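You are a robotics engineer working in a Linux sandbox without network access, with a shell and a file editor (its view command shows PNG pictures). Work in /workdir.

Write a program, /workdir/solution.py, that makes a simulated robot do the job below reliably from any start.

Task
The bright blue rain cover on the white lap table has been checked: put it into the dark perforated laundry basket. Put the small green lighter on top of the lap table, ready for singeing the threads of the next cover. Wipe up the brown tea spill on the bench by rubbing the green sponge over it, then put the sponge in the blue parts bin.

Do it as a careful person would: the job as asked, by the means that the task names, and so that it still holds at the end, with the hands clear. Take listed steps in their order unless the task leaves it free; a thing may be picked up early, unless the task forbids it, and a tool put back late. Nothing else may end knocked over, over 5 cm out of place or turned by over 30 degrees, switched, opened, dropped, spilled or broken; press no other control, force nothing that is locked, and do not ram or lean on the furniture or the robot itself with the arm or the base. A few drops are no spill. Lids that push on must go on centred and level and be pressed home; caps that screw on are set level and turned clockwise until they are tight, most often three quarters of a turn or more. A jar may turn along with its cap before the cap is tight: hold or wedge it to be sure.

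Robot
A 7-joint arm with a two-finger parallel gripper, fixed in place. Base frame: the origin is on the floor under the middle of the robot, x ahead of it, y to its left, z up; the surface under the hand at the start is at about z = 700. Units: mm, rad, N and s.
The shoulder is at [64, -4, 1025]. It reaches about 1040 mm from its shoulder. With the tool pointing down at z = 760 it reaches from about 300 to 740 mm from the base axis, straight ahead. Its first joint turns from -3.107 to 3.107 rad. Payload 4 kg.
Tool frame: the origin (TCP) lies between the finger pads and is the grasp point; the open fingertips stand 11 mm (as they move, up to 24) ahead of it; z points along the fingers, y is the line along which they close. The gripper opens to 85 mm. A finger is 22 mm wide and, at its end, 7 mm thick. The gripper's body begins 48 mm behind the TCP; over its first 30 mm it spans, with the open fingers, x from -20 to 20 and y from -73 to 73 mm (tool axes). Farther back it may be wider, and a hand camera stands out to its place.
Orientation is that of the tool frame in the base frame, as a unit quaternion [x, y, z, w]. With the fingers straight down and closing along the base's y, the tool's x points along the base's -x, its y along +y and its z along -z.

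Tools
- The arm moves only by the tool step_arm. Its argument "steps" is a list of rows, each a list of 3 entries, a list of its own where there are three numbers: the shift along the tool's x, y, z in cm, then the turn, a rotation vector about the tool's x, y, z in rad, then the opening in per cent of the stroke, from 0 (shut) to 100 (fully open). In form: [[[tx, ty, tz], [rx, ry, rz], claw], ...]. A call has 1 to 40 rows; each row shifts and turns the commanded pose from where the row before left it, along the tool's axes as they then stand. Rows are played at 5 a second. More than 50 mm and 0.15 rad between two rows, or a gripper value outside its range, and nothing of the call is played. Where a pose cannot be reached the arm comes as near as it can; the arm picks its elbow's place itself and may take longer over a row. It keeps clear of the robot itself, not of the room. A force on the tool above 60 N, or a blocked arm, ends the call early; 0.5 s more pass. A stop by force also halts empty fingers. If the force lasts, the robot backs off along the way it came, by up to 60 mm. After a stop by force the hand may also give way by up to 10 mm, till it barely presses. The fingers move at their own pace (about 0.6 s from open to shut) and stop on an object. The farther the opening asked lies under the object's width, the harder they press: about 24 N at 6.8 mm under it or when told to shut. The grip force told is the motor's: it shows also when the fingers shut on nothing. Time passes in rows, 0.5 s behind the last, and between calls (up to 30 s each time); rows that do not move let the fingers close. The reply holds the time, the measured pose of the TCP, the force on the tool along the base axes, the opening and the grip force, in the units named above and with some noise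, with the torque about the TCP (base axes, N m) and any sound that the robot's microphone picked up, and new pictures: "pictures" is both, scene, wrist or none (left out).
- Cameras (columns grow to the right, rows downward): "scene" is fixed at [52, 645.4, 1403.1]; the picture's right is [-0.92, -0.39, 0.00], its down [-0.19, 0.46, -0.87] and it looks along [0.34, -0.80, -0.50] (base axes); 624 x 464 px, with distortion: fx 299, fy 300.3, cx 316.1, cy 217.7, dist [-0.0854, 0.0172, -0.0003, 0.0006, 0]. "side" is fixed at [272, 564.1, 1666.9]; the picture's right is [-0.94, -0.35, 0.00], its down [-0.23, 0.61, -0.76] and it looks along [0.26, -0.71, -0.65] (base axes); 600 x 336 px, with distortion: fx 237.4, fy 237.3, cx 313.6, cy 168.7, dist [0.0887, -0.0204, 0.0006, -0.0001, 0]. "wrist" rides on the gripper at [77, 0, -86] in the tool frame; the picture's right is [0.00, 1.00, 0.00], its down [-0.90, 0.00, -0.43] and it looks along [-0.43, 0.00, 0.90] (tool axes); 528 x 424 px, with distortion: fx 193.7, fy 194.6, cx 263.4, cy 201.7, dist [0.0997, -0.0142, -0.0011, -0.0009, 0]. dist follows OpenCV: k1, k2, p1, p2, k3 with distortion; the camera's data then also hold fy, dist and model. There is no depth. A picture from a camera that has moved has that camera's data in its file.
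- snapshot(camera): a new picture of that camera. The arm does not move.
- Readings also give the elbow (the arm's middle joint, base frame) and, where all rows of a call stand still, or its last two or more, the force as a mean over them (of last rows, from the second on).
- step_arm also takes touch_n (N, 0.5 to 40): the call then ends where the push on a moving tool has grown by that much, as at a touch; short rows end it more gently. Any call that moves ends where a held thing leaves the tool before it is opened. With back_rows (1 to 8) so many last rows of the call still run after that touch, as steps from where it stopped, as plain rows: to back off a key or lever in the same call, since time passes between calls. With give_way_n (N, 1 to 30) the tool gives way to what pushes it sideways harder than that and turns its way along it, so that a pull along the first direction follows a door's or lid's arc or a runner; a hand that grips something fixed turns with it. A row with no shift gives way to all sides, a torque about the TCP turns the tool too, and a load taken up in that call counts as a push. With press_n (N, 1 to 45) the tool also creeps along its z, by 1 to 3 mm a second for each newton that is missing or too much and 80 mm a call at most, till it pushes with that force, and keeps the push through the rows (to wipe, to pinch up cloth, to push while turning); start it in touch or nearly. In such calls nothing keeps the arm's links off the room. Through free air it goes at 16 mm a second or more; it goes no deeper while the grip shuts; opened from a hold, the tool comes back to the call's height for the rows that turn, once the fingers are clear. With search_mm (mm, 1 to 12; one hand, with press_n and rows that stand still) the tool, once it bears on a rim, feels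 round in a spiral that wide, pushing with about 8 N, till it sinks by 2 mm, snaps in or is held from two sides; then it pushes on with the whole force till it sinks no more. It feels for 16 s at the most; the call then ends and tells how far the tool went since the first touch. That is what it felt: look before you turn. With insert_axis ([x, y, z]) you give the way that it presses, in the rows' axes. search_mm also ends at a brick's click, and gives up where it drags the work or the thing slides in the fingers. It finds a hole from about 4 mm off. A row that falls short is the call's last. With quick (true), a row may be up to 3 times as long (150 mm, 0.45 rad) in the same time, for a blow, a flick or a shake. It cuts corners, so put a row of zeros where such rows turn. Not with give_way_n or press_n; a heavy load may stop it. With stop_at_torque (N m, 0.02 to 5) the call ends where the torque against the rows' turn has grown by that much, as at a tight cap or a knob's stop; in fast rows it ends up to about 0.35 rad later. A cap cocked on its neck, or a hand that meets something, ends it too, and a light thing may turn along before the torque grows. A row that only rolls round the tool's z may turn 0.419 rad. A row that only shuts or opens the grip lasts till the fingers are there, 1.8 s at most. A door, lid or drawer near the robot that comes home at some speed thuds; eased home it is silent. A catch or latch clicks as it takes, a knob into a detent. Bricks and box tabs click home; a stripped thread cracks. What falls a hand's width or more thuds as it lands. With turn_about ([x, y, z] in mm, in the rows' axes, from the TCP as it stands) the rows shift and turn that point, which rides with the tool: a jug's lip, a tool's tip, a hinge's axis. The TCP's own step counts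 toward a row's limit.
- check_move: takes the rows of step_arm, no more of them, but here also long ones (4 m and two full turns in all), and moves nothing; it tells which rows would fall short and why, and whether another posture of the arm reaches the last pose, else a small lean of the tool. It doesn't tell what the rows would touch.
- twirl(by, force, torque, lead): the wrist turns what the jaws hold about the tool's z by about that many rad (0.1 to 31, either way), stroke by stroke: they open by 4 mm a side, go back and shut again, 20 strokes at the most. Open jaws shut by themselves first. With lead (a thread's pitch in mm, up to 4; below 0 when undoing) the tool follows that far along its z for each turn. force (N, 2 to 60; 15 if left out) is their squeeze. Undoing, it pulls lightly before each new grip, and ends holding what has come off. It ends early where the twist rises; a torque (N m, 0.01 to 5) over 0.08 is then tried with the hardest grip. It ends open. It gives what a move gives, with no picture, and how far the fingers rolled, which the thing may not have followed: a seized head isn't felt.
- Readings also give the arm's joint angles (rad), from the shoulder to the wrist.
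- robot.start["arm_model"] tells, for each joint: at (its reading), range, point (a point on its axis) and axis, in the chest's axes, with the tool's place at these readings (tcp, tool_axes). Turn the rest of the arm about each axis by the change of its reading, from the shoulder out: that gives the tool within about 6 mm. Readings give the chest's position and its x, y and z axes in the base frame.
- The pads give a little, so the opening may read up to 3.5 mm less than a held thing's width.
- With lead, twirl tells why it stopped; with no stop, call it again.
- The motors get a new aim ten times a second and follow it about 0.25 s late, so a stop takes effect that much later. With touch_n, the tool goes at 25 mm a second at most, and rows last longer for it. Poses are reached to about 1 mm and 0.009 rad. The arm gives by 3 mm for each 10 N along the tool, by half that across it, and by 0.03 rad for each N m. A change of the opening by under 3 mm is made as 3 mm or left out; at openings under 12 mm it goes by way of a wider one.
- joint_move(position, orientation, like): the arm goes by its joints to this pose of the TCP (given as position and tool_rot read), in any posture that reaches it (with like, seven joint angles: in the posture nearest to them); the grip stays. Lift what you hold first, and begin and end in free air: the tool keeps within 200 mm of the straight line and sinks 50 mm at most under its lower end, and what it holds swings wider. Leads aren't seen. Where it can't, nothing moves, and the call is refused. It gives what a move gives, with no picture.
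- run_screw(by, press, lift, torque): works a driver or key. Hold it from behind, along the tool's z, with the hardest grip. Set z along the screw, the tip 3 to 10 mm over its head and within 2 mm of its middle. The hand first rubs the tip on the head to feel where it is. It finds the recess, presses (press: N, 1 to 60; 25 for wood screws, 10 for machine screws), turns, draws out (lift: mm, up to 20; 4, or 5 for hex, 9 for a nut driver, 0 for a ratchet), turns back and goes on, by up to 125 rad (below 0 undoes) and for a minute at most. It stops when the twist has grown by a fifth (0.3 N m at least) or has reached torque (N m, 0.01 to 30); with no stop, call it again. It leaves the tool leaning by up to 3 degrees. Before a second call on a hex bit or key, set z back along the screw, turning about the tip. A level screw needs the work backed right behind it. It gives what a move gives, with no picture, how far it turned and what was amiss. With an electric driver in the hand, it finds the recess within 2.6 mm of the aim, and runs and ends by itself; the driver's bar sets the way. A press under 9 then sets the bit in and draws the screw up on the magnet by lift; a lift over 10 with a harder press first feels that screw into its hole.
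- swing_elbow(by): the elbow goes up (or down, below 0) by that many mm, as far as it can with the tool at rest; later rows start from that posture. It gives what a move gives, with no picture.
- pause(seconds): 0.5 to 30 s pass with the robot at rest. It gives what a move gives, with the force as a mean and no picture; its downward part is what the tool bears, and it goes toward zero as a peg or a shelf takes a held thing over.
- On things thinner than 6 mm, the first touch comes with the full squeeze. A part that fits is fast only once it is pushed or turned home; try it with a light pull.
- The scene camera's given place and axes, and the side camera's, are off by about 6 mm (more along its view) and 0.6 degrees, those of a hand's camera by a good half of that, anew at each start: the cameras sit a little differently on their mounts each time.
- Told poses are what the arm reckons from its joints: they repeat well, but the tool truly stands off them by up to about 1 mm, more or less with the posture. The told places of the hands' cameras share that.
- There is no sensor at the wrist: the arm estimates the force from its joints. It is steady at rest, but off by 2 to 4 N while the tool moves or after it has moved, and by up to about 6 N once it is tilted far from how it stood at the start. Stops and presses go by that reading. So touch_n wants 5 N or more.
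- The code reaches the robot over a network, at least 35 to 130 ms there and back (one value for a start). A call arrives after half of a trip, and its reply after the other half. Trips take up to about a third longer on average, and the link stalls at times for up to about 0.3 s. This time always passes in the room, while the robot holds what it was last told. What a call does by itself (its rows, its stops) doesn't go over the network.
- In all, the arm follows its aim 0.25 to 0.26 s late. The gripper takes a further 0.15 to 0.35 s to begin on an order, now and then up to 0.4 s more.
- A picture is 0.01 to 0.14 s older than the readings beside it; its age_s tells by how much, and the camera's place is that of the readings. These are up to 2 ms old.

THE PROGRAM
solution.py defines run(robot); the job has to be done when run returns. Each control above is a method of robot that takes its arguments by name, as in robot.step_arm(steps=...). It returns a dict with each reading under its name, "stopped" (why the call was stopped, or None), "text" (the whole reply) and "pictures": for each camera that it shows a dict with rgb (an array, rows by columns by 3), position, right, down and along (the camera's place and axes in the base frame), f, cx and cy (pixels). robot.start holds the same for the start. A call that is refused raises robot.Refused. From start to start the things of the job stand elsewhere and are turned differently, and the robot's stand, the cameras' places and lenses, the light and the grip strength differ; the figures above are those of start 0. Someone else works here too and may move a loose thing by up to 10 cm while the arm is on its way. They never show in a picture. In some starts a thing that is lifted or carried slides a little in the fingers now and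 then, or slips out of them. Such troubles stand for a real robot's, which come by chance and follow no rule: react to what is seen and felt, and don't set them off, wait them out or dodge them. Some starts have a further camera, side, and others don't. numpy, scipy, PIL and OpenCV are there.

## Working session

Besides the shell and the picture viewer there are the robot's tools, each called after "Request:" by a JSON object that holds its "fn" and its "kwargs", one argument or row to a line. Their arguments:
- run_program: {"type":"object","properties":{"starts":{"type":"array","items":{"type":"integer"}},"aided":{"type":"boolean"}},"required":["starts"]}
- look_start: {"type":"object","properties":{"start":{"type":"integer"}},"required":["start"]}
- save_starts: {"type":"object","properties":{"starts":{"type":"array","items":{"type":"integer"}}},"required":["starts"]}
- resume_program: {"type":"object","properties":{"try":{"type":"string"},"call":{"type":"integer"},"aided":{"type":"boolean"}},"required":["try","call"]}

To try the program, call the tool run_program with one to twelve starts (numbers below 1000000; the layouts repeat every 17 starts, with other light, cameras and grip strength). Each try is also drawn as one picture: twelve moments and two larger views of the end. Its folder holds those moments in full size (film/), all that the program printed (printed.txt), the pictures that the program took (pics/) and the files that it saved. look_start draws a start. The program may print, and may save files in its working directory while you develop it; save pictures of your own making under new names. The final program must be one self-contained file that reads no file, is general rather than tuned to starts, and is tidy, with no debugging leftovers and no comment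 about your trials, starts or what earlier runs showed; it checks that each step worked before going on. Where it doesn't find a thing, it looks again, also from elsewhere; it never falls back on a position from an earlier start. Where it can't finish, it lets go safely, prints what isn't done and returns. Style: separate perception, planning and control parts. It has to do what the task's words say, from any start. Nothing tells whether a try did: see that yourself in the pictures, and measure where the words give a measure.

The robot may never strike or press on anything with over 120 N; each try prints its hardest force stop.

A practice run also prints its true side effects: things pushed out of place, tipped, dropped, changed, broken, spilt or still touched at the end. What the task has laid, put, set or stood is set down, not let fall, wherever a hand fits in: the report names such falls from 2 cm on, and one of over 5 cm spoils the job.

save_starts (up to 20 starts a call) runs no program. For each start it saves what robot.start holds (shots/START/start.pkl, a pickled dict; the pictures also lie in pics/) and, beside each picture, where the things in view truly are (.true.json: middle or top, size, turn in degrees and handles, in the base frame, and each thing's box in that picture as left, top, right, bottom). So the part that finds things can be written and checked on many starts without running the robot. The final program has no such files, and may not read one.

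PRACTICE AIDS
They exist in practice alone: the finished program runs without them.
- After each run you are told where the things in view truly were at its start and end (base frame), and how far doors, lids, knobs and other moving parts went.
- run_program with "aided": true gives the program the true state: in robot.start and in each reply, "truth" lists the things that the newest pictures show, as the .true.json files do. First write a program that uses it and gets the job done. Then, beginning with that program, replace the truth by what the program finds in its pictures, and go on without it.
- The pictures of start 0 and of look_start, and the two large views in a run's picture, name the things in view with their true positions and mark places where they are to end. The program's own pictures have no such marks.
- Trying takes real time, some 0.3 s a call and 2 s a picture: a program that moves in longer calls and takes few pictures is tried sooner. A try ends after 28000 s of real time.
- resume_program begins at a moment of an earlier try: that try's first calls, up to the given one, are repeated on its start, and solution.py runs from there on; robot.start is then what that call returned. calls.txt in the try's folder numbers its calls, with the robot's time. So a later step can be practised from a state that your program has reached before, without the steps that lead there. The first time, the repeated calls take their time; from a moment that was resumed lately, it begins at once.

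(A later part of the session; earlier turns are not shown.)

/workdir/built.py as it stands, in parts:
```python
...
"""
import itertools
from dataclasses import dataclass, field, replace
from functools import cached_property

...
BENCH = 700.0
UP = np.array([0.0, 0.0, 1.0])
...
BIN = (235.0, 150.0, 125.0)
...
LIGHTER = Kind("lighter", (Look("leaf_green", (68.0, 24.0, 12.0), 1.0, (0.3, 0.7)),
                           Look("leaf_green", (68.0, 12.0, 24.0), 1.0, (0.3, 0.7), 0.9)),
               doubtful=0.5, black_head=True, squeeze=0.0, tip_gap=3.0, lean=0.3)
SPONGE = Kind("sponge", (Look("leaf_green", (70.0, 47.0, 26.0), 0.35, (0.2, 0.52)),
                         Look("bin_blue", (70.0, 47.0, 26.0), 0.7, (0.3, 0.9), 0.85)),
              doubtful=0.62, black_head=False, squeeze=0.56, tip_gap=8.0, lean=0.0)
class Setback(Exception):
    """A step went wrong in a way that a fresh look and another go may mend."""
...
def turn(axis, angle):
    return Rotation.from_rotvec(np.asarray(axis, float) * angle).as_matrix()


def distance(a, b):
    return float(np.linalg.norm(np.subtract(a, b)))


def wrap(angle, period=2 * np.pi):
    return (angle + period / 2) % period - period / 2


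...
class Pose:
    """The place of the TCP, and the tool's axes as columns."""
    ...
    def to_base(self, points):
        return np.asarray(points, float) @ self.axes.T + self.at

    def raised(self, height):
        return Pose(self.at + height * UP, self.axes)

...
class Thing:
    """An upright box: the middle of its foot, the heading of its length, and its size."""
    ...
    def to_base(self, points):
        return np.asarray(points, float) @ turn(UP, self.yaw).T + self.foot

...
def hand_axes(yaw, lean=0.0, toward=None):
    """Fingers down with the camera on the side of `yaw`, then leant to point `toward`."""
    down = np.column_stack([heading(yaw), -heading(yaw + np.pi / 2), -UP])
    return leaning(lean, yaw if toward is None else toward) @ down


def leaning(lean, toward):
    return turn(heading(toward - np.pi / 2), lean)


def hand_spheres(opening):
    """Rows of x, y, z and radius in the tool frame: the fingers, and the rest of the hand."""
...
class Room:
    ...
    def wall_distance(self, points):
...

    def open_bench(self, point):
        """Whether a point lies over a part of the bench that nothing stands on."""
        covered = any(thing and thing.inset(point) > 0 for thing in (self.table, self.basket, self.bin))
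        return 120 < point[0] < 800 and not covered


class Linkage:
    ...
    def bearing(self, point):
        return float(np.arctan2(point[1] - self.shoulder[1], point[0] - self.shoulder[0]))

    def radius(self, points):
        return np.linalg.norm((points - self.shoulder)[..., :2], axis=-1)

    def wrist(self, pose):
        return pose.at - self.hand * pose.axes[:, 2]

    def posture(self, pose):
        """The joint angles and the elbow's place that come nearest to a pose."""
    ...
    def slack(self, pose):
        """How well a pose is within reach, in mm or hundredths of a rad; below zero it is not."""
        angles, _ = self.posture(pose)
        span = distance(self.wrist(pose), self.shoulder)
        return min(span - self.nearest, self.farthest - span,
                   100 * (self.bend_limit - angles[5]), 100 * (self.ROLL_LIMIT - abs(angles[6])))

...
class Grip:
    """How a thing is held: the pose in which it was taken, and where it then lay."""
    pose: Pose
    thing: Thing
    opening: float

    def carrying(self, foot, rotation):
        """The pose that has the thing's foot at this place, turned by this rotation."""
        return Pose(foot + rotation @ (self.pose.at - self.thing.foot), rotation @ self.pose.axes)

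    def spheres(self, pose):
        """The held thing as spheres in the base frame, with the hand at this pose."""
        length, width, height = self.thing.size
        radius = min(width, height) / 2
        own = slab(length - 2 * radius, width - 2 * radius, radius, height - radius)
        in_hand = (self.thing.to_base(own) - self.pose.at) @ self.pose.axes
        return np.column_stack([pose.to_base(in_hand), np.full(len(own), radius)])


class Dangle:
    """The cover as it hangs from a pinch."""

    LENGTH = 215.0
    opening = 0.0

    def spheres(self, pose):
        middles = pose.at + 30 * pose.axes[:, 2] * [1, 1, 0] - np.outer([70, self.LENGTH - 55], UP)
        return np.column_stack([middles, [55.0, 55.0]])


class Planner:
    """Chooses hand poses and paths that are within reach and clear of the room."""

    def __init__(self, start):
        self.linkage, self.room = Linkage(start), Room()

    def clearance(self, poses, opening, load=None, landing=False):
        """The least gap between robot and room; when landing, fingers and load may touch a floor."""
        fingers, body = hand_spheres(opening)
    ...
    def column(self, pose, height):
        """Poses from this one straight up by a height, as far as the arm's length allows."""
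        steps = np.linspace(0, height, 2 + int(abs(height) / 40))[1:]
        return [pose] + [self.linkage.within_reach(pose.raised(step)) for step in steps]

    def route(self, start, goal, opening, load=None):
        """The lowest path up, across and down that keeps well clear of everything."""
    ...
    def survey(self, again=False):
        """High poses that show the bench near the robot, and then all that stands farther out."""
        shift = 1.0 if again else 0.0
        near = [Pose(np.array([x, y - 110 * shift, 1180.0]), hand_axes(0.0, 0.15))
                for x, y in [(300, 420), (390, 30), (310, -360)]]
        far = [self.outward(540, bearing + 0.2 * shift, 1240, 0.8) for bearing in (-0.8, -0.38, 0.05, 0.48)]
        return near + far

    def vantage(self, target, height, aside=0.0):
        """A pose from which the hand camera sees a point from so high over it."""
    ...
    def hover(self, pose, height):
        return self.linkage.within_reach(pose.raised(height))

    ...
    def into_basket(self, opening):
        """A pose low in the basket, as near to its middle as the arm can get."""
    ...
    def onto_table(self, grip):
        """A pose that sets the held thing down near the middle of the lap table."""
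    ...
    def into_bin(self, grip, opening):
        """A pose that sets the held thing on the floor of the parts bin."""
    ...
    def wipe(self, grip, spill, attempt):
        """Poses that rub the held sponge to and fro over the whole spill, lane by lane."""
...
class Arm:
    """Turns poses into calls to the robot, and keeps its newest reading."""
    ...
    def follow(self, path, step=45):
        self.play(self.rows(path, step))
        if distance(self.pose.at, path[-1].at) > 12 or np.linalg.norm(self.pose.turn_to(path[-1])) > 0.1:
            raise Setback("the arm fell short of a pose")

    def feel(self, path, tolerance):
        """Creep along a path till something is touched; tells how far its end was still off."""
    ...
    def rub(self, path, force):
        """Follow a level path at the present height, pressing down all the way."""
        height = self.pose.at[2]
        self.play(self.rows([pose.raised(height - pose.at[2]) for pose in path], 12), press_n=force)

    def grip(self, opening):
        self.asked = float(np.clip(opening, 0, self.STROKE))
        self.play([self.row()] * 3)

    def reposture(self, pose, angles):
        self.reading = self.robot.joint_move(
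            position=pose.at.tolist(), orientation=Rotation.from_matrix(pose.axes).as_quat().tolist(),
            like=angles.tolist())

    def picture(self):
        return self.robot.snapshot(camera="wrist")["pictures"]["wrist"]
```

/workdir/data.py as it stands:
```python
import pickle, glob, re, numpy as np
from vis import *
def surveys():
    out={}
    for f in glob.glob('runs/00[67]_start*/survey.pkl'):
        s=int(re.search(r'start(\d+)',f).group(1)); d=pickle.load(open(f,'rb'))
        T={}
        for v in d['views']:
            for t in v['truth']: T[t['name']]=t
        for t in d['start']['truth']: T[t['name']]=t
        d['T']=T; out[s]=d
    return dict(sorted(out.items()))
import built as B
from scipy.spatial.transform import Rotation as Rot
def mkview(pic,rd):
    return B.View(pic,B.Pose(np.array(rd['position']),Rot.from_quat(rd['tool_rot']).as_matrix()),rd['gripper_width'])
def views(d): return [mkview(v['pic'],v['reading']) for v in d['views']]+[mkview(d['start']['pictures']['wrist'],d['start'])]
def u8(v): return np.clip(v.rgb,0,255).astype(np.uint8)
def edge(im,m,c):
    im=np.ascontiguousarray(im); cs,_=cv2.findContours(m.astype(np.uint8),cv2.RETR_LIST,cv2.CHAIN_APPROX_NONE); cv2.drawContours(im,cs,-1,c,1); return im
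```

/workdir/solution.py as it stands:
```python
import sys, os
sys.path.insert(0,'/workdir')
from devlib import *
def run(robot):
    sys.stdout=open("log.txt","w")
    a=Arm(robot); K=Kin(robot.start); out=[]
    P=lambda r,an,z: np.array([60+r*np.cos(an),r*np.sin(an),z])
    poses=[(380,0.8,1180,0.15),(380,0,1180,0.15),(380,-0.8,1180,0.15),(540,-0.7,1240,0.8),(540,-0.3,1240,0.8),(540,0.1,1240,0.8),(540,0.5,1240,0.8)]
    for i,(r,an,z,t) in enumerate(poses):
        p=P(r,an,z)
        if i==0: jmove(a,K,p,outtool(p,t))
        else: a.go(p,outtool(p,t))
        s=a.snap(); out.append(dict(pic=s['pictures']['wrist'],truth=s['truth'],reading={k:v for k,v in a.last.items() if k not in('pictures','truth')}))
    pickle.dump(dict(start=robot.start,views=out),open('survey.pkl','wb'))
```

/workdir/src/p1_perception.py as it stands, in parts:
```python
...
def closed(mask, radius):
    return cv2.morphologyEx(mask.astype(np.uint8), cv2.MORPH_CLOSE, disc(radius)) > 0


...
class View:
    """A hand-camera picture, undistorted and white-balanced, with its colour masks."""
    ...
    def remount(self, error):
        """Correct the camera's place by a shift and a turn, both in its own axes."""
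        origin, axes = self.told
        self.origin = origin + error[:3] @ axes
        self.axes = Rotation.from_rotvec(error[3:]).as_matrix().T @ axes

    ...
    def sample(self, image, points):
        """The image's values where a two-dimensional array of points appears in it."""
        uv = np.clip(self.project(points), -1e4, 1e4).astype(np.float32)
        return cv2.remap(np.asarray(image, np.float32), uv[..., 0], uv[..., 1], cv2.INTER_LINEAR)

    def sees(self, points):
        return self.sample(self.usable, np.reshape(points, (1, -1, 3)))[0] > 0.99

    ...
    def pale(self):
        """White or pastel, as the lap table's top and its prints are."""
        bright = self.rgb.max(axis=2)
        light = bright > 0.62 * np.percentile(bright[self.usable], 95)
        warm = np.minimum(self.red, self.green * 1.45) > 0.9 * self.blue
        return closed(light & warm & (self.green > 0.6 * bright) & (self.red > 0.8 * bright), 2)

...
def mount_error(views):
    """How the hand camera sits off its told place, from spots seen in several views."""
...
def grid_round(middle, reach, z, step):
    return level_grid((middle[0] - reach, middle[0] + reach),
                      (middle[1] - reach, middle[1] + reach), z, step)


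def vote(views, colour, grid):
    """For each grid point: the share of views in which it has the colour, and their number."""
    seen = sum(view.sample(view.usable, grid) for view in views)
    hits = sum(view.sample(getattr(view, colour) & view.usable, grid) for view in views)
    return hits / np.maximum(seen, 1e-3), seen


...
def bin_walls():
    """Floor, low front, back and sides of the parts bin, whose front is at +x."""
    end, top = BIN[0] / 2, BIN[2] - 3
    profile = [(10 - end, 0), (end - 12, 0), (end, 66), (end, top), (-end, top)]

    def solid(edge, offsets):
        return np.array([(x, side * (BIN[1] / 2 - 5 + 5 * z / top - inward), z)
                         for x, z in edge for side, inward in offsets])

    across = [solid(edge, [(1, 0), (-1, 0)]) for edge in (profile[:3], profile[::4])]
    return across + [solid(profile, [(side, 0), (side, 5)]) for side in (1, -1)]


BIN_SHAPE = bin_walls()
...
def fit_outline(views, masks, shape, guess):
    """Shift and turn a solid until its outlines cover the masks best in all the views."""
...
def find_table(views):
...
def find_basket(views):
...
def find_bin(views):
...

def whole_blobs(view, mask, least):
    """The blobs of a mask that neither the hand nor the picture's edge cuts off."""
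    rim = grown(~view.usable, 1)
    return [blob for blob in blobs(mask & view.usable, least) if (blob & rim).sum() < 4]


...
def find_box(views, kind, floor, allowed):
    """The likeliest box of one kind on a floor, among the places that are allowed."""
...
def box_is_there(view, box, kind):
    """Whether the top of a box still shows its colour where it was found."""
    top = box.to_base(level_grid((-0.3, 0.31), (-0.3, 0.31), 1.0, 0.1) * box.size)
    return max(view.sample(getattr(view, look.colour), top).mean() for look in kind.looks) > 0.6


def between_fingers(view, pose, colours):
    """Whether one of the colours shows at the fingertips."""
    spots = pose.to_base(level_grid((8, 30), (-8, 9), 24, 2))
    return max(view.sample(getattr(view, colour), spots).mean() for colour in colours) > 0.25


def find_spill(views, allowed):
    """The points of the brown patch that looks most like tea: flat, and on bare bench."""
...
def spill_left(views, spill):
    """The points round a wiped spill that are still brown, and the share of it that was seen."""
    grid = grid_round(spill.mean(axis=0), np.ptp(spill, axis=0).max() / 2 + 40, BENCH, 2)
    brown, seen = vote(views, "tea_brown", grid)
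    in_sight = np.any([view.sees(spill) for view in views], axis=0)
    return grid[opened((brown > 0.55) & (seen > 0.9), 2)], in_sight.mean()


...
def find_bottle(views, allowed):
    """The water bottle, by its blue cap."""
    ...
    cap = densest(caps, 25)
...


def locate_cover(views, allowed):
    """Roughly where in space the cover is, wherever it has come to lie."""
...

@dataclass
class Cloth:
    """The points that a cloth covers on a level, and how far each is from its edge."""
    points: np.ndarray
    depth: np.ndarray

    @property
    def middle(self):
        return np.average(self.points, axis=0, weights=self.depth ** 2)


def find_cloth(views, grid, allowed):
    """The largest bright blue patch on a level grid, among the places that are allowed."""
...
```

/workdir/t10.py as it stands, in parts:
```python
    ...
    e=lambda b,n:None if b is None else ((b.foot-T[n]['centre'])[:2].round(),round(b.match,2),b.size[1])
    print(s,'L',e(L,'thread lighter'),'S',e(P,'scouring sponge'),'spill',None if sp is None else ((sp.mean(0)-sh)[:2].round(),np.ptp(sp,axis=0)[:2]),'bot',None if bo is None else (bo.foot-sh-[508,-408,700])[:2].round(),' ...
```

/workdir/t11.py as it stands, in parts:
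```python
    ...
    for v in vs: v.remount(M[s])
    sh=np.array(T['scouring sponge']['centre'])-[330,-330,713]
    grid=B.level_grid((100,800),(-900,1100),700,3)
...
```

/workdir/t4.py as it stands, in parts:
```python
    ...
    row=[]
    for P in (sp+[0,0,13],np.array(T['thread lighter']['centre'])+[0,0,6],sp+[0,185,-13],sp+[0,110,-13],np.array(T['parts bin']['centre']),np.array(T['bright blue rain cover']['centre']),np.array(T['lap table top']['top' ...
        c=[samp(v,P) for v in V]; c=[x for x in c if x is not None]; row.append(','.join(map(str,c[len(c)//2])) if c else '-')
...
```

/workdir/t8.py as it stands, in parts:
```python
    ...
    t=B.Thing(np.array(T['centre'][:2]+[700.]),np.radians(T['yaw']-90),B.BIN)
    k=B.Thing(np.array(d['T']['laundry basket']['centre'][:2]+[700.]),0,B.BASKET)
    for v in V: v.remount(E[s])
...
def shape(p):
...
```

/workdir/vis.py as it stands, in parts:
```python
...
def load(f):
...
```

```bash
cd /workdir; python - <<'E'
p='src/p1_perception.py'; s=open(p).read()
s+='''

def cloth_is_there(view, cloth):
    """Whether the inner part of a cloth still shows where it was found."""
    inner = cloth.points[cloth.depth > 0.15 * cloth.depth.max()]
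    inner = inner[view.sees(inner)]
    return len(inner) > 0 and view.sample(closed(view.bright_blue, 7), inner[None]).mean() > 0.88


def cover_on_rim(views, basket):
    """Whether some of the cover hangs over the basket's rim."""
    grid = grid_round(basket.foot, 320, basket.top, 5)
    blue, seen = vote(views, "bright_blue", grid)
    inset = basket.inset(grid)
    return ((blue > 0.9) & (seen > 1.5) & (inset > 0) & (inset < 20)).sum() > 12
'''
open(p,'w').write(s)
p='src/p2_planning.py'; s=open(p).read()
a=s.index("class Dangle:"); b=s.index("class Planner:")
s=s[:a]+'''@dataclass
class Dangle:
    """The cover as it hangs from a pinch: the pose in which it was taken, and its length."""
    pose: Pose
    length: float

    def spheres(self, pose):
        middles = pose.at + 30 * pose.axes[:, 2] * [1, 1, 0] - np.outer([70, self.length - 55], UP)
        return np.column_stack([middles, [55.0, 55.0]])


'''+s[b:]
s=s.replace('''    pose: Pose
    thing: Thing
    opening: float
''','''    pose: Pose
    thing: Thing
    kind: Kind
    opening: float
''')
open(p,'w').write(s)
E
cat > src/p4_job.py <<'E'


# ======================================================================================
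# The job
# ======================================================================================

class Job:
    """The four steps, each checked by a look and tried afresh when it has not worked."""

    TRIES = 6
    WIPE_FORCE = 7.0
    PINCH_OPENING = 60.0

    def __init__(self, robot):
        self.arm, self.planner = Arm(robot), Planner(robot.start)
        self.room = self.planner.room
        self.troubles = (Setback, robot.Refused)
        self.mount = np.zeros(6)
        self.overview = []
        self.load = None
        self.spill = None

    def run(self):
        steps = [("look round", self.look_round),
                 ("put the rain cover into the laundry basket", self.stow_cover),
                 ("put the lighter on the lap table", self.lay_lighter),
                 ("wipe up the tea spill", self.wipe_spill),
                 ("put the sponge in the parts bin", self.bin_sponge)]
        undone = []
        for name, step in steps:
            if (undone and not self.overview) or not self.persist(name, step):
                undone.append(name)
        self.withdraw()
        print("Not done: " + "; ".join(undone) if undone else "The job is done.")

    def persist(self, name, step):
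        for attempt in range(self.TRIES):
            try:
                if attempt and self.overview:
                    self.recover(attempt)
                step(attempt)
                return True
            except self.troubles as trouble:
                print(f"Could not {name} at try {attempt + 1}: {trouble}")
        self.let_go()
        return False

    # ---- Moving and looking

    def go(self, pose):
        path = self.planner.route(self.arm.pose, pose, self.arm.opening, self.load)
        self.arm.follow(path, 30 if self.load else 45)

    def rise(self, height):
        self.arm.follow(self.planner.column(self.arm.pose, height)[1:], 25)

    def lower(self, pose, tolerance):
        """Go straight down to a pose by touch; tells how far above it the hand came to rest."""
        path = self.planner.column(pose, max(self.arm.pose.at[2] - pose.at[2], 0))[::-1]
        return self.arm.feel(path, tolerance)

    def look(self):
        held = self.load.thing.size[0] if isinstance(self.load, Grip) else 50.0 * bool(self.load)
        view = View(self.arm.picture(), self.arm.pose, self.arm.opening, held)
        view.remount(self.mount)
        return view

    def look_from(self, poses):
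        views = []
        for pose in poses:
            self.go(pose)
            views.append(self.look())
        return views

    def look_at(self, target, height, aside=60):
        """Two views of a place, beginning on the side where the hand is."""
        poses = [self.planner.vantage(target, height, side * aside) for side in (-1, 1)]
        return self.look_from(sorted(poses, key=lambda pose: distance(pose.at, self.arm.pose.at)))

    def look_round(self, attempt):
        """Turn the hand camera outward, learn how it is mounted, and map the room."""
        poses = self.planner.survey(again=attempt % 2)
        self.arm.reposture(poses[0], self.planner.linkage.posture(poses[0])[0])
        views = [self.look()] + self.look_from(poses[1:])
        self.mount = mount_error(views)
        for view in views:
            view.remount(self.mount)
        self.map_room(views)
        if attempt < 2 and not (self.room.table and self.room.basket and self.room.bin):
            raise Setback("the lap table, the basket or the bin is not in sight")

    def map_room(self, views):
        room = self.room
        room.table = find_table(views) or room.table
        room.basket = find_basket(views) or room.basket
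        room.bin = find_bin(views) or room.bin
        room.bottle = find_bottle(views, room.open_bench) or room.bottle
        self.overview = views

    def needed(self, thing, name):
        if thing is None:
            raise Setback(f"the {name} is not in sight")
        return thing

    # ---- Holding, recovering and letting go

    def holding(self, view=None):
        if isinstance(self.load, Grip) and not self.load.kind.squeeze:
            return self.arm.opening > 6
        colours = [look.colour for look in self.load.kind.looks] if isinstance(self.load, Grip) else ["bright_blue"]
        return between_fingers(view or self.look(), self.arm.pose, colours)

    def check_hold(self, view=None):
        if not self.holding(view):
            raise Setback("the hand is empty")

    def release(self, opening):
        self.arm.grip(opening)
        self.load = None

    def recover(self, attempt):
        """Get clear; unless the hand still has its load, look at everything again."""
        self.rise(max(BENCH + 180 - self.arm.pose.at[2], 40))
        if self.load and not self.holding():
            self.load = None
        if not self.load:
            poses = self.planner.survey(again=attempt % 2)
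            self.go(poses[0])
            self.arm.grip(Arm.STROKE)
            self.map_room([self.look()] + self.look_from(poses[1:]))

    def let_go(self):
        """Set down what the hand holds where it was taken from, or else where the hand is."""
        if not self.load:
            return
        home, opening = self.load.pose, self.arm.opening + 30
        with suppress(*self.troubles):
            self.go(self.planner.hover(home, self.load.length if isinstance(self.load, Dangle) else 60))
        with suppress(*self.troubles):
            here = self.arm.pose
            self.lower(here.raised(BENCH + 15 - here.at[2]), 0)
        with suppress(*self.troubles):
            self.release(opening)
            self.rise(80)
        self.load = None

    def withdraw(self):
        with suppress(*self.troubles):
            self.go(self.planner.survey()[1])

    # ---- The cover

    def cover_in_basket(self, views):
        basket = self.room.basket
        inside = locate_cover(views, lambda at: basket.inset(at) > 30 and BENCH < at[2] < basket.top - 40)
        return inside is not None and not cover_on_rim(views, basket)

    def find_cover(self):
        """The cover and the places it may be at: on the lap table, or where it has fallen."""
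        table = self.needed(self.room.table, "lap table")
        cloth = find_cloth(self.overview, grid_round(table.foot, 400, table.top + 15, 5), self.room.over_table)
        if cloth and cloth.depth.max() > 22:
            return cloth, self.room.over_table

        def within_reach(points):
            return self.planner.linkage.radius(points) < 950

        rough = self.needed(locate_cover(self.overview, lambda at: within_reach(at) and at[2] > BENCH - 20), "cover")
        views = self.look_at(rough, 260)
        near = self.needed(locate_cover(views, lambda at: distance(at, rough) < 150), "cover")
        level = BENCH + 15 if near[2] < BENCH + 80 else near[2] - 15
        return self.needed(find_cloth(views, grid_round(near, 220, level, 4), within_reach), "cover"), within_reach

    def take_cover(self, attempt):
        cloth, allowed = self.find_cover()
        self.arm.grip(self.PINCH_OPENING)
        for _ in range(4):
            grid = grid_round(cloth.middle, 300, cloth.middle[2], 4)
            cloth = self.needed(find_cloth(self.look_at(cloth.middle, 200, 40), grid, allowed), "cover")
            pinch = self.planner.pinch(cloth, self.PINCH_OPENING, attempt)
            self.go(self.planner.hover(pinch, 70))
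            if cloth_is_there(self.look(), cloth):
                self.lower(pinch, 14)
                if cloth_is_there(self.look(), cloth):
                    break
                self.rise(70)
        else:
            raise Setback("the cover does not stay in one place")
        self.rise(3)
        self.arm.grip(0)
        self.load = Dangle(pinch, np.linalg.norm(cloth.points - pinch.at, axis=1).max() + 25)
        self.rise(self.load.length + 30)
        self.check_hold()

    def stow_cover(self, attempt):
        basket = self.needed(self.room.basket, "basket")
        if attempt and not self.load and self.cover_in_basket(self.look_into_basket()):
            return
        if not self.load:
            self.take_cover(attempt)
        for _ in range(3):
            drop = self.planner.into_basket(self.PINCH_OPENING)
            self.go(self.planner.hover(drop, basket.top + self.load.length + 35 - drop.at[2]))
            view = self.look()
            self.check_hold(view)
            seen = self.needed(find_basket([view]), "basket")
            if distance(seen.foot, basket.foot) < 25:
                break
            basket = self.room.basket = seen
        way_in = self.planner.column(drop, self.arm.pose.at[2] - drop.at[2])[::-1]
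        self.arm.follow([pose for pose in way_in if pose.at[2] > basket.top + 30], 20)
        if self.lower(drop, 10) > 70:
            raise Setback("something is in the way into the basket")
        self.release(self.PINCH_OPENING)
        self.rise(basket.top + 80 - self.arm.pose.at[2])
        if not self.cover_in_basket(self.look_into_basket()):
            raise Setback("the cover is not seen inside the basket")

    def look_into_basket(self):
        basket = self.room.basket
        return self.look_at(basket.foot + 0.6 * basket.size[2] * UP, 260)

    # ---- The lighter and the sponge

    def find(self, kind):
        """Where the overview has a small thing: on the bench, or else on the lap table."""
        box = find_box(self.overview, kind, BENCH, self.room.open_bench)
        if not box and self.room.table:
            box = find_box(self.overview, kind, self.room.table.top, self.room.over_table)
        return self.needed(box, kind.name)

    def find_near(self, views, kind, box):
        return find_box(views, kind, box.foot[2], lambda foot: distance(foot, box.foot) < 160)

    def take(self, kind, box):
        """Close in on a small thing, looking again on the way, then grip and lift it."""
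        opening = min(max(look.size[1] for look in kind.looks) + 24, Arm.STROKE)
        self.arm.grip(opening)
        height = 140
        for _ in range(8):
            grasp = self.planner.grasp(box, kind, opening, self.arm.pose)
            self.go(self.planner.hover(grasp, height))
            seen = self.find_near([self.look()], kind, box)
            if not seen and height < 140:
                height = 140
                continue
            self.needed(seen, kind.name)
            drift = distance(seen.foot, box.foot) + 30 * abs(wrap(seen.yaw - box.yaw, np.pi))
            box = seen
            if height < 140 and drift < 6:
                grasp = self.planner.grasp(box, kind, opening, self.arm.pose)
                self.go(grasp.raised(box.size[2] + 15))
                if self.lower(grasp, 3) < 4 and box_is_there(self.look(), box, kind):
                    break
                self.rise(50)
            height = 55 if drift < 40 else 140
        else:
            raise Setback(f"the {kind.name} does not stay in one place")
        self.arm.grip(kind.squeeze * box.size[1])
        self.load = Grip(self.arm.pose, box, kind, self.arm.opening)
        if not self.holding() or self.arm.opening > box.size[1] + 14:
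            self.release(opening)
            raise Setback(f"the fingers did not close on the {kind.name}")
        self.rise(45)
        self.check_hold()

    def set_down(self, pose, opening):
        """Lower the load till it bears on what is under it, and only then let go."""
        if not -12 < self.lower(pose.raised(-12), 22) - 12 < 22:
            raise Setback("the hand did not come to rest where it should")
        self.release(opening)

    def lighter_on_table(self, views):
        table = self.room.table
        return find_box(views, LIGHTER, table.top, lambda foot: table.inset(foot) > 110) is not None

    def lay_lighter(self, attempt):
        table = self.needed(self.room.table, "lap table")
        if attempt and not self.load and self.lighter_on_table(self.overview):
            return
        if not self.load:
            self.take(LIGHTER, self.find(LIGHTER))
        for _ in range(3):
            place = self.planner.onto_table(self.load)
            self.go(self.planner.hover(place, 40))
            break
        self.check_hold()
        self.set_down(place, self.load.opening + 24)
        self.rise(70)
        if not self.lighter_on_table(self.look_at(table.foot + table.size[2] * UP, 200)):
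            raise Setback("the lighter is not seen on the lap table")

    def take_sponge(self):
        box = self.find(SPONGE)
        views = self.look_at(box.foot, 280)
        self.room.bin = find_bin(views) or self.room.bin
        self.take(SPONGE, self.find_near(views, SPONGE, box) or box)

    def wipe_spill(self, attempt):
        if self.spill is None:
            rough = self.needed(find_spill(self.overview, self.room.open_bench), "spill").mean(axis=0)
            views = self.look_at(rough, 200)
            self.spill = self.needed(find_spill(views, lambda at: distance(at, rough) < 40), "spill")
        if not self.load:
            self.take_sponge()
        path = self.planner.wipe(self.load, self.spill, attempt)
        self.go(self.planner.hover(path[0], 25))
        if self.lower(path[0].raised(-12), 22) > 30:
            raise Setback("the sponge did not come down on the bench")
        self.arm.rub(path[1:], self.WIPE_FORCE)
        self.rise(30)
        views = self.look_at(self.spill.mean(axis=0), 75, 85)
        self.check_hold(views[-1])
        left, share_seen = spill_left(views, self.spill)
        if len(left) > 12:
            self.spill = np.vstack([self.spill, left])
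            raise Setback("some tea is left")
        if share_seen < 0.9:
            raise Setback("the wiped place is not in sight")

    def sponge_in_bin(self):
        parts_bin = self.room.bin
        views = self.look_at(parts_bin.foot, 260, 35)
        return green_inside(views, parts_bin)

    def bin_sponge(self, attempt):
        self.needed(self.room.bin, "parts bin")
        if attempt and not self.load and self.sponge_in_bin():
            return
        if not self.load:
            self.take_sponge()
        opening = self.load.thing.size[1] + 10
        self.room.bin = self.needed(find_bin(self.look_at(self.room.bin.foot, 270)), "parts bin")
        place = self.planner.into_bin(self.load, opening)
        self.go(self.planner.hover(place, BIN[2] + 25))
        view = self.look()
        self.check_hold(view)
        if bin_has_moved(view, self.room.bin):
            raise Setback("the parts bin has been moved")
        self.set_down(place, opening)
        self.rise(BIN[2] + 40)
        if not self.sponge_in_bin():
            raise Setback("the sponge is not seen in the parts bin")


def run(robot):
    Job(robot).run()
E
python - <<'E'
p='/workdir/src/p0_head.py'; s=open(p).read()
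s=s.replace("import itertools\nfrom dataclasses import dataclass, field, replace","import itertools\nfrom contextlib import suppress\nfrom dataclasses import dataclass, replace")
open(p,'w').write(s)
p='/workdir/src/p2_planning.py'; s=open(p).read()
s=s.replace('''    def open_bench(self''','''    def over_table(self, points):
        return self.table.inset(points) > 0

    def open_bench(self''')
open(p,'w').write(s)
p='/workdir/src/p1_perception.py'; s=open(p).read()
s=s.replace('''def whole_blobs(''','''def bin_has_moved(view, parts_bin):
    seen = fit_outline([view], [binary_fill_holes(view.dull_blue)], BIN_SHAPE, parts_bin)
    return seen.match < 0.6 or distance(seen.foot, parts_bin.foot) + 100 * abs(seen.yaw - parts_bin.yaw) > 20


def green_inside(views, parts_bin):
    """Whether all the views agree on something green that lies low in the bin."""
    grid = grid_round(parts_bin.foot, 130, BENCH + 25, 3)
    green, seen = vote(views, "leaf_green", grid)
    return ((green > 0.9) & (seen > 0.9) & (parts_bin.inset(grid) > 0)).sum() * 9 > 400


def whole_blobs(''')
open(p,'w').write(s)
E
cat > devtail.py <<'E'


# ---- dev only
def _instrument():
    import time, pickle, os, traceback
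    log = open("log.txt", "w", buffering=1)
    np.set_printoptions(precision=2, suppress=True, linewidth=200)
    def short(v):
        if isinstance(v, Pose):
            return f"P({v.at.round(1)} z{v.axes[:,2].round(2)} x{v.axes[:,0].round(2)})"
        if isinstance(v, Thing): return f"T({v.foot.round(1)} yaw {np.degrees(v.yaw):.0f} w{v.size[1]} m{v.match:.2f})"
        if isinstance(v, Cloth): return f"Cloth({v.middle.round()} d{v.depth.max():.0f} n{len(v.points)})"
        if isinstance(v, np.ndarray): return str(v.round(3)) if v.size < 10 else f"A{v.shape}{v.reshape(-1, v.shape[-1]).mean(0).round() if len(v) else ''}"
        if isinstance(v, list): return f"[{len(v)}: {short(v[0])} .. {short(v[-1])}]" if v else "[]"
        if isinstance(v, tuple): return "(" + ", ".join(short(x) for x in v) + ")"
        return str(v)[:100]
    def wrapf(owner, name):
        f = owner[name] if isinstance(owner, dict) else getattr(owner, name)
        def g(*a, **k):
            t = time.process_time()
            try: r = f(*a, **k)
            except Exception as e:
                log.write(f"  {name} RAISED {e!r}\n"); raise
            log.write(f"  {name} -> {short(r)} ({time.process_time()-t:.1f}s)\n"); return r
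        if isinstance(owner, dict): owner[name] = g
        else: setattr(owner, name, g)
    G = globals()
    for n in list(G):
        if callable(G[n]) and (n.startswith("find_") or n in "mount_error locate_cover cloth_is_there box_is_there between_fingers spill_left cover_on_rim bin_has_moved green_inside has_moved".split()): wrapf(G, n)
    for n in "grasp pinch into_basket onto_table into_bin wipe".split(): wrapf(Planner, n)
    state = dict(n=0)
    class Spy:
        def __init__(s, r):
            s.r, s.start, s.Refused = r, dict(r.start), r.Refused
        def __getattr__(s, name):
            def call(**k):
                r = getattr(s.r, name)(**k); state["n"] += 1
                if name == "snapshot":
                    log.write(f"#{state['n']} snapshot\n"); return r
                opts = {a: b for a, b in k.items() if a not in ("steps", "position", "orientation", "like")}
                extra = [l for l in r["text"].split("\n") if l.split(":")[0] not in ("clock", "position", "tool_rot", "force", "torque", "gripper_width", "gripper_force", "joint angles", "elbow", "chest position", "chest axes") and "joints allow" not in l]
                log.write(f"#{state['n']} {name} {len(k.get('steps', []))} {opts} t{r.get('clock')} {r.get('position')} F{r.get('force')} w{r.get('gripper_width')}/{r.get('gripper_force')} q{np.round(r.get('joint angles', []), 2)} {extra or ''}\n")
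                return r
            return call
    return Spy, log
_run = run
def run(robot):
    Spy, log = _instrument()
    import builtins
    def p(*a): log.write("PRINT " + " ".join(map(str, a)) + "\n"); builtins.print(*a)
    globals()["print"] = p
    _run(Spy(robot))
E
cat > build.sh <<'E'
#!/bin/sh
# build.sh [dev|final]
cd /workdir; cat src/p*.py > built.py
[ "$1" = dev ] && cat built.py devtail.py > solution.py
[ "$1" = final ] && cp built.py solution.py
python -c "import built"
E
./build.sh dev
cat > t12.py <<'E'
from data import *
import time
np.set_printoptions(precision=2,suppress=True)
S=surveys()
for s,d in S.items():
    T=d['T']; P=B.Planner(d['start']); R=P.room
    th=lambda n,size,dy=0: B.Thing(np.array([*T[n]['centre'][:2],700.]),np.radians(T[n].get('yaw',28.7)+dy),size)
    R.table=th('lap table',B.TABLE); R.basket=th('laundry basket',B.BASKET,90); R.bin=th('parts bin',B.BIN,-90); R.bottle=th('bottle cap',B.BOTTLE)
    def rep(n,p,op,load=None,rise=160):
        a=P.linkage.posture(p)[0]
        print('   %-7s'%n,p.at.round(),'lean %.2f roll %.2f slack %.0f clear %.0f'%(np.arccos(-p.axes[2,2]),a[6],P.linkage.slack(p),P.clearance(P.column(p,rise),op,load,True)),'t %.1f'%(time.time()-rep.t)); rep.t=time.time()
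    rep.t=time.time(); print(s%17)
    cur=P.survey()[1]
    c=np.array(T['bright blue rain cover']['centre'])+[0,12,5]; g=B.grid_round(c,100,965,4).reshape(-1,3); dd=95-np.linalg.norm(g-c,axis=1)
    rep('pinch',P.pinch(B.Cloth(g[dd>0],dd[dd>0]),60,0),60)
    rep('basket',P.into_basket(60),60,None,320)
    L=th('thread lighter',B.LIGHTER.looks[0].size); p=P.grasp(L,B.LIGHTER,48,cur); rep('lighter',p,48)
    G=B.Grip(p,L,B.LIGHTER,24); q=P.onto_table(G); rep('table',q,48,None,40); print('      off centre',(q.at-R.table.foot).round())
    Sp=th('scouring sponge',B.SPONGE.looks[0].size); p=P.grasp(Sp,B.SPONGE,71,cur); rep('sponge',p,71)
    G=B.Grip(p,Sp,B.SPONGE,28)
    c=Sp.foot+[0,183,0]; g=B.grid_round(c,33,700,3).reshape(-1,3); w=P.wipe(G,g[np.linalg.norm(g-c,axis=1)<33],0); rep('wipe',w[0],28,G)
    rep('bin',P.into_bin(G,57),57,G)
E
python t12.py
```

```text
0
   pinch   [800.  91. 965.] lean 0.50 roll -0.00 slack 90 clear 20 t 0.0
   basket  [ 695. -540.  835.] lean 0.40 roll -0.01 slack 4 clear 7 t 0.2
   lighter [348. 140. 728.] lean 0.20 roll 0.64 slack 22 clear 33 t 0.0
   table   [774.  -1. 978.] lean 0.20 roll -0.00 slack 22 clear 33 t 0.1
      off centre [-28.   0. 278.]
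   sponge  [ 330. -330.  731.] lean 0.00 roll 1.39 slack 91 clear 42 t 0.0
   wipe    [ 285. -202.  731.] lean 0.00 roll 0.23 slack 56 clear 34 t 0.1
   bin     [ 357. -593.  737.] lean 0.08 roll 1.33 slack 66 clear 6 t 0.7
1
   pinch   [858. 425. 965.] lean 0.75 roll 0.00 slack 10 clear 17 t 0.0
   basket  [ 820. -265.  835.] lean 0.40 roll 0.00 slack 32 clear 47 t 0.1
   lighter [248. 181. 727.] lean 0.00 roll 1.03 slack 14 clear 32 t 0.0
   table   [793. 246. 986.] lean 0.35 roll -0.00 slack 10 clear 40 t 0.1
      off centre [ -59. -103.  286.]
   sponge  [380.  20. 731.] lean 0.00 roll 0.44 slack 74 clear 20 t 0.0
   wipe    [406. 137. 731.] lean 0.00 roll 0.19 slack 125 clear 34 t 0.1
   bin     [ 363. -168.  737.] lean 0.08 roll -0.98 slack 86 clear 6 t 0.7
2
   pinch   [804. 183. 965.] lean 0.50 roll 0.00 slack 70 clear 20 t 0.0
   basket  [ 745. -490.  850.] lean 0.50 roll -0.01 slack 23 clear 35 t 0.1
   lighter [324. 362. 729.] lean 0.30 roll 1.03 slack 127 clear 33 t 0.1
   table   [797.  98. 979.] lean 0.30 roll -0.00 slack 25 clear 33 t 0.1
      off centre [ -5.  -1. 279.]
   sponge  [ 330. -230.  731.] lean 0.00 roll 1.21 slack 108 clear 22 t 0.1
   wipe    [ 306. -113.  731.] lean 0.00 roll 0.26 slack 24 clear 34 t 0.1
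   bin     [ 333. -463.  737.] lean 0.08 roll 0.34 slack 140 clear 6 t 0.7
3
   pinch   [800.  91. 965.] lean 0.50 roll -0.00 slack 90 clear 20 t 0.0
   basket  [ 695. -540.  835.] lean 0.40 roll -0.01 slack 4 clear 7 t 0.2
   lighter [345. -43. 729.] lean 0.30 roll -1.69 slack 37 clear 33 t 0.0
   table   [797.  -1. 979.] lean 0.30 roll -0.00 slack 31 clear 33 t 0.1
      off centre [ -5.   0. 279.]
   sponge  [ 330. -330.  731.] lean 0.00 roll 1.39 slack 91 clear 39 t 0.1
   wipe    [ 285. -202.  731.] lean 0.00 roll 0.23 slack 55 clear 34 t 0.1
   bin     [ 278. -560.  737.] lean 0.08 roll -1.44 slack 86 clear 6 t 0.7
4
   pinch   [804. 375. 965.] lean 0.55 roll -0.00 slack 22 clear 19 t 0.0
   basket  [ 770. -315.  835.] lean 0.30 roll 0.00 slack 30 clear 65 t 0.1
   lighter [324. 547. 729.] lean 0.30 roll 0.72 slack 150 clear 33 t 0.0
   table   [748. 297. 979.] lean 0.30 roll -0.00 slack 20 clear 33 t 0.1
      off centre [-54.  -2. 279.]
   sponge  [330. -30. 731.] lean 0.00 roll 0.61 slack 25 clear 42 t 0.0
   wipe    [353.  86. 731.] lean 0.00 roll 0.23 slack 58 clear 34 t 0.1
   bin     [ 368. -297.  737.] lean 0.08 roll 1.08 slack 122 clear 6 t 0.7
5
   pinch   [804. 183. 965.] lean 0.50 roll 0.00 slack 70 clear 20 t 0.0
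   basket  [ 745. -490.  850.] lean 0.50 roll -0.01 slack 23 clear 35 t 0.1
   lighter [317. 267. 729.] lean 0.30 roll -1.27 slack 86 clear 33 t 0.0
   table   [797.  98. 979.] lean 0.30 roll -0.00 slack 25 clear 33 t 0.1
      off centre [ -5.  -1. 279.]
   sponge  [ 330. -230.  731.] lean 0.00 roll 1.21 slack 108 clear 36 t 0.0
   wipe    [ 306. -113.  731.] lean 0.00 roll 0.26 slack 24 clear 34 t 0.1
   bin     [ 278. -417.  737.] lean 0.08 roll -1.03 slack 127 clear 6 t 0.7
6
   pinch   [804. 183. 965.] lean 0.50 roll 0.00 slack 70 clear 20 t 0.0
   basket  [ 745. -515.  850.] lean 0.50 roll 0.02 slack 8 clear 35 t 0.1
   lighter [441. 203. 729.] lean 0.30 roll 1.38 slack 92 clear 33 t 0.0
   table   [797.  98. 979.] lean 0.30 roll -0.00 slack 25 clear 33 t 0.1
      off centre [ -5.  -1. 279.]
   sponge  [ 330. -230.  731.] lean 0.00 roll 1.21 slack 108 clear 38 t 0.0
   wipe    [ 306. -113.  731.] lean 0.00 roll 0.26 slack 23 clear 34 t 0.1
   bin     [ 305. -420.  737.] lean 0.08 roll -0.90 slack 140 clear 6 t 0.6
7
   pinch   [804. 279. 965.] lean 0.50 roll 0.00 slack 43 clear 20 t 0.0
   basket  [ 770. -415.  835.] lean 0.40 roll 0.00 slack 15 clear 47 t 0.1
   lighter [276. 296. 729.] lean 0.30 roll -1.65 slack 65 clear 33 t 0.1
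   table   [797. 198. 979.] lean 0.30 roll -0.00 slack 6 clear 33 t 0.1
      off centre [ -5.  -1. 279.]
   sponge  [ 333. -128.  733.] lean 0.20 roll 0.79 slack 94 clear 14 t 0.1
   wipe    [334. -17. 733.] lean 0.20 roll 0.21 slack 87 clear 35 t 0.1
   bin     [ 285. -270.  741.] lean 0.04 roll 1.30 slack 100 clear 4 t 0.7
8
   pinch   [804. 279. 965.] lean 0.50 roll 0.00 slack 43 clear 20 t 0.0
   basket  [ 770. -415.  835.] lean 0.40 roll 0.00 slack 15 clear 47 t 0.1
   lighter [200. 398. 729.] lean 0.30 roll 0.10 slack 84 clear 33 t 0.0
   table   [797. 198. 979.] lean 0.30 roll -0.00 slack 6 clear 33 t 0.1
      off centre [ -5.  -1. 279.]
   sponge  [ 330. -130.  731.] lean 0.00 roll 0.95 slack 53 clear 42 t 0.0
   wipe    [331. -17. 731.] lean 0.00 roll 0.26 slack 25 clear 34 t 0.1
   bin     [ 267. -343.  737.] lean 0.08 roll -1.12 slack 118 clear 6 t 0.7
9
   pinch   [804. 375. 965.] lean 0.55 roll -0.00 slack 21 clear 19 t 0.0
   basket  [ 770. -315.  835.] lean 0.30 roll 0.00 slack 30 clear 65 t 0.1
   lighter [261. 265. 729.] lean 0.30 roll -0.98 slack 26 clear 33 t 0.0
   table   [748. 297. 979.] lean 0.30 roll -0.00 slack 20 clear 33 t 0.1
      off centre [-54.  -2. 279.]
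   sponge  [330. -30. 731.] lean 0.00 roll 0.61 slack 25 clear 42 t 0.0
   wipe    [353.  86. 731.] lean 0.00 roll 0.23 slack 58 clear 34 t 0.1
   bin     [ 291. -260.  737.] lean 0.08 roll 0.42 slack 79 clear 6 t 0.7
10
   pinch   [804. 375. 965.] lean 0.55 roll -0.00 slack 22 clear 19 t 0.0
   basket  [ 770. -315.  835.] lean 0.30 roll 0.00 slack 30 clear 65 t 0.1
   lighter [390. 383. 729.] lean 0.30 roll -0.94 slack 136 clear 33 t 0.0
   table   [748. 297. 979.] lean 0.30 roll -0.00 slack 20 clear 33 t 0.1
      off centre [-54.  -2. 279.]
   sponge  [330. -30. 731.] lean 0.00 roll 0.61 slack 25 clear 42 t 0.0
   wipe    [353.  86. 731.] lean 0.00 roll 0.23 slack 58 clear 34 t 0.1
   bin     [ 300. -299.  737.] lean 0.08 roll -1.54 slack 76 clear 6 t 0.7
11
   pinch   [804. 183. 965.] lean 0.50 roll 0.00 slack 70 clear 20 t 0.0
   basket  [ 745. -490.  850.] lean 0.50 roll -0.01 slack 22 clear 35 t 0.1
   lighter [379.  70. 728.] lean 0.20 roll 0.12 slack 18 clear 33 t 0.0
   table   [774.  99. 978.] lean 0.20 roll -0.00 slack 16 clear 33 t 0.1
      off centre [-28.  -0. 278.]
   sponge  [ 330. -230.  731.] lean 0.00 roll 1.21 slack 108 clear 42 t 0.0
   wipe    [ 306. -113.  731.] lean 0.00 roll 0.26 slack 24 clear 34 t 0.1
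   bin     [ 285. -494.  737.] lean 0.08 roll -0.90 slack 134 clear 6 t 0.6
12
   pinch   [804. 329. 965.] lean 0.50 roll -0.00 slack 25 clear 20 t 0.0
   basket  [ 770. -365.  835.] lean 0.40 roll 0.00 slack 39 clear 52 t 0.1
   lighter [356. 354. 729.] lean 0.30 roll -1.03 slack 127 clear 33 t 0.0
   table   [773. 247. 979.] lean 0.30 roll -0.00 slack 15 clear 33 t 0.1
      off centre [-29.  -2. 279.]
   sponge  [330. -80. 731.] lean 0.00 roll 0.79 slack 35 clear 42 t 0.0
   wipe    [342.  33. 731.] lean 0.00 roll 0.25 slack 37 clear 34 t 0.1
   bin     [ 344. -341.  737.] lean 0.08 roll 0.83 slack 147 clear 6 t 0.6
13
   pinch   [804. 329. 965.] lean 0.50 roll -0.00 slack 25 clear 20 t 0.0
   basket  [ 770. -365.  835.] lean 0.40 roll 0.00 slack 39 clear 52 t 0.1
   lighter [237. 261. 729.] lean 0.30 roll -1.59 slack 56 clear 33 t 0.0
   table   [773. 247. 979.] lean 0.30 roll -0.00 slack 15 clear 33 t 0.1
      off centre [-29.  -2. 279.]
   sponge  [330. -80. 731.] lean 0.00 roll 0.79 slack 35 clear 42 t 0.0
   wipe    [342.  33. 731.] lean 0.00 roll 0.25 slack 37 clear 34 t 0.1
   bin     [ 359. -346.  737.] lean 0.08 roll 1.12 slack 118 clear 6 t 0.7
14
   pinch   [804. 183. 965.] lean 0.50 roll 0.00 slack 70 clear 20 t 0.0
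   basket  [ 745. -490.  850.] lean 0.50 roll -0.01 slack 23 clear 35 t 0.1
   lighter [324.  89. 727.] lean 0.00 roll -0.66 slack 31 clear 32 t 0.0
   table   [749.  99. 980.] lean 0.10 roll -0.00 slack 8 clear 35 t 0.1
      off centre [-53.  -0. 280.]
   sponge  [ 330. -230.  731.] lean 0.00 roll 1.21 slack 108 clear 29 t 0.0
   wipe    [ 306. -113.  731.] lean 0.00 roll 0.26 slack 24 clear 34 t 0.1
   bin     [ 319. -445.  737.] lean 0.08 roll -0.15 slack 146 clear 6 t 0.7
15
   pinch   [808. 425. 965.] lean 0.60 roll -0.00 slack 10 clear 19 t 0.0
   basket  [ 770. -265.  835.] lean 0.20 roll 0.00 slack 17 clear 68 t 0.1
   lighter [325. 331. 729.] lean 0.30 roll 1.02 slack 122 clear 33 t 0.0
   table   [748. 297. 979.] lean 0.30 roll -0.00 slack 20 clear 33 t 0.1
      off centre [-54. -52. 279.]
   sponge  [330.  20. 731.] lean 0.00 roll 0.43 slack 24 clear 42 t 0.0
   wipe    [361. 139. 731.] lean 0.00 roll 0.21 slack 85 clear 34 t 0.1
   bin     [ 301. -211.  737.] lean 0.08 roll 0.51 slack 52 clear 6 t 0.7
16
   pinch   [854. 233. 965.] lean 0.50 roll 0.00 slack 12 clear 20 t 0.0
   basket  [ 795. -440.  850.] lean 0.50 roll -0.01 slack 8 clear 31 t 0.2
   lighter [255. 282. 729.] lean 0.30 roll -1.26 slack 56 clear 33 t 0.0
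   table   [797. 148. 979.] lean 0.30 roll -0.00 slack 17 clear 33 t 0.1
      off centre [-55.  -1. 279.]
   sponge  [ 380. -180.  731.] lean 0.00 roll 1.01 slack 120 clear 27 t 0.0
   wipe    [370. -65. 731.] lean 0.00 roll 0.22 slack 69 clear 34 t 0.1
   bin     [ 361. -391.  737.] lean 0.08 roll 1.22 slack 108 clear 6 t 0.7
```

```bash
cd /workdir; cat > t13.py <<'E'
from data import *
import itertools
np.set_printoptions(precision=2,suppress=True,linewidth=200)
S=surveys(); d=S[17]
T=d['T']; P=B.Planner(d['start']); R=P.room
th=lambda n,size,dy=0: B.Thing(np.array([*T[n]['centre'][:2],700.]),np.radians(T[n].get('yaw',28.7)+dy),size)
R.table=th('lap table',B.TABLE); R.basket=th('laundry basket',B.BASKET,90); R.bin=th('parts bin',B.BIN,-90); R.bottle=th('bottle cap',B.BOTTLE)
def worst(p,op):
    f,b=B.hand_spheres(op); s=np.vstack([f,b]); g=R.wall_distance(p.to_base(s[:,:3]))-s[:,3]
    fa=np.linspace(P.linkage.wrist(p),P.linkage.posture(p)[1],6); gf=R.wall_distance(fa)-52
    i=np.argsort(g)[:2]; return s[i].tolist(),g[i],gf.min().round()
b=R.basket; br=P.linkage.bearing(b.foot)
for h in (135,150,170,190):
    res=[]
    for x,y,l in itertools.product(range(-100,30,8),range(-30,110,8),np.arange(.3,.9,.03)):
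        p=B.Pose(b.foot+[x,y,h],B.hand_axes(br,l))
        if P.linkage.slack(p)>0: res.append((P.clearance([p],60,None,True),x,y,l,p))
    c,x,y,l,p=max(res,key=lambda r:r[0]); print(h,c,x,y,l,worst(p,60))
Sp=th('scouring sponge',B.SPONGE.looks[0].size); p=P.grasp(Sp,B.SPONGE,71,P.survey()[1]); G=B.Grip(p,Sp,B.SPONGE,28)
for quarter in (0,1):
  for tip in (0,.1,.15,.2,.25,.3,.4):
    res=[]
    for al,ac in itertools.product(range(-60,61,10),range(-30,31,3)):
        yaw=R.bin.yaw+quarter*np.pi/2; own=np.arctan2(p.axes[1,0],p.axes[0,0])
        q=G.carrying(R.bin.to_base([al,ac,4+.4*tip*70]),B.leaning(tip,yaw)@B.turn(B.UP,yaw-own))
        res.append((P.clearance(P.column(q,160),57,G,True),-abs(al),ac,q))
    c,al,ac,q=max(res,key=lambda r:(round(r[0],1),r[1])); print(quarter,tip,round(c,1),al,ac,worst(q,57))
E
python t13.py
```

```text
135 8.995360773385755 -76 74 0.3899999999999999 ([[0.0, 0.0, -230.0, 46.0], [0.0, -48.0, -52.0, 20.0]], array([9.  , 9.27]), np.float64(32.0))
150 15.274689636810692 -36 42 0.5699999999999997 ([[0.0, 0.0, -270.0, 48.0], [0.0, 0.0, -230.0, 46.0]], array([15.27, 16.73]), np.float64(22.0))
170 21.22398438514186 -60 58 0.4799999999999998 ([[0.0, 0.0, -230.0, 46.0], [0.0, 0.0, -190.0, 46.0]], array([21.22, 21.97]), np.float64(53.0))
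190 28.731493456086028 -44 42 0.5699999999999997 ([[0.0, 0.0, -230.0, 46.0], [0.0, 0.0, -190.0, 46.0]], array([28.73, 29.56]), np.float64(59.0))
0 0 0.5 0 0 ([[0.0, -47.25, -52.0, 20.0], [0.0, 47.25, -52.0, 20.0]], array([0.54, 0.54]), np.float64(161.0))
0 0.1 0.6 0 0 ([[0.0, -47.25, -52.0, 20.0], [0.0, 47.25, -52.0, 20.0]], array([0.61, 0.61]), np.float64(168.0))
0 0.15 0.6 0 0 ([[0.0, 47.25, -52.0, 20.0], [0.0, -47.25, -52.0, 20.0]], array([0.64, 0.64]), np.float64(171.0))
0 0.2 0.7 0 0 ([[0.0, 47.25, -52.0, 20.0], [0.0, -47.25, -52.0, 20.0]], array([0.66, 0.66]), np.float64(171.0))
0 0.25 0.7 0 0 ([[0.0, 47.25, -52.0, 20.0], [0.0, -47.25, -52.0, 20.0]], array([0.68, 0.68]), np.float64(166.0))
0 0.3 0.7 0 0 ([[0.0, -47.25, -52.0, 20.0], [0.0, 47.25, -52.0, 20.0]], array([0.69, 0.69]), np.float64(161.0))
0 0.4 0.7 -10 0 ([[0.0, -47.25, -52.0, 20.0], [0.0, 47.25, -52.0, 20.0]], array([0.69, 0.69]), np.float64(152.0))
1 0 0.5 0 30 ([[52.0, 0.0, -105.0, 16.0], [0.0, 0.0, -112.0, 40.0]], array([1.68, 5.93]), np.float64(132.0))
1 0.1 5.1 0 24 ([[82.0, 0.0, -100.0, 23.0], [52.0, 0.0, -105.0, 16.0]], array([5.13, 8.25]), np.float64(171.0))
1 0.15 6.0 0 27 ([[82.0, 0.0, -100.0, 23.0], [52.0, 0.0, -105.0, 16.0]], array([ 6.56, 12.76]), np.float64(173.0))
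1 0.2 6.9 0 27 ([[82.0, 0.0, -100.0, 23.0], [-40.0, 0.0, -100.0, 23.0]], array([7.69, 8.72]), np.float64(169.0))
1 0.25 4.8 0 30 ([[-40.0, 0.0, -100.0, 23.0], [82.0, 0.0, -100.0, 23.0]], array([ 5.41, 10.66]), np.float64(165.0))
1 0.3 -0.7 0 30 ([[-40.0, 0.0, -100.0, 23.0], [82.0, 0.0, -100.0, 23.0]], array([-0.67, 13.95]), np.float64(161.0))
1 0.4 -12.0 0 30 ([[-40.0, 0.0, -100.0, 23.0], [0.0, 0.0, -112.0, 40.0]], array([-12.04,   9.6 ]), np.float64(154.0))
```

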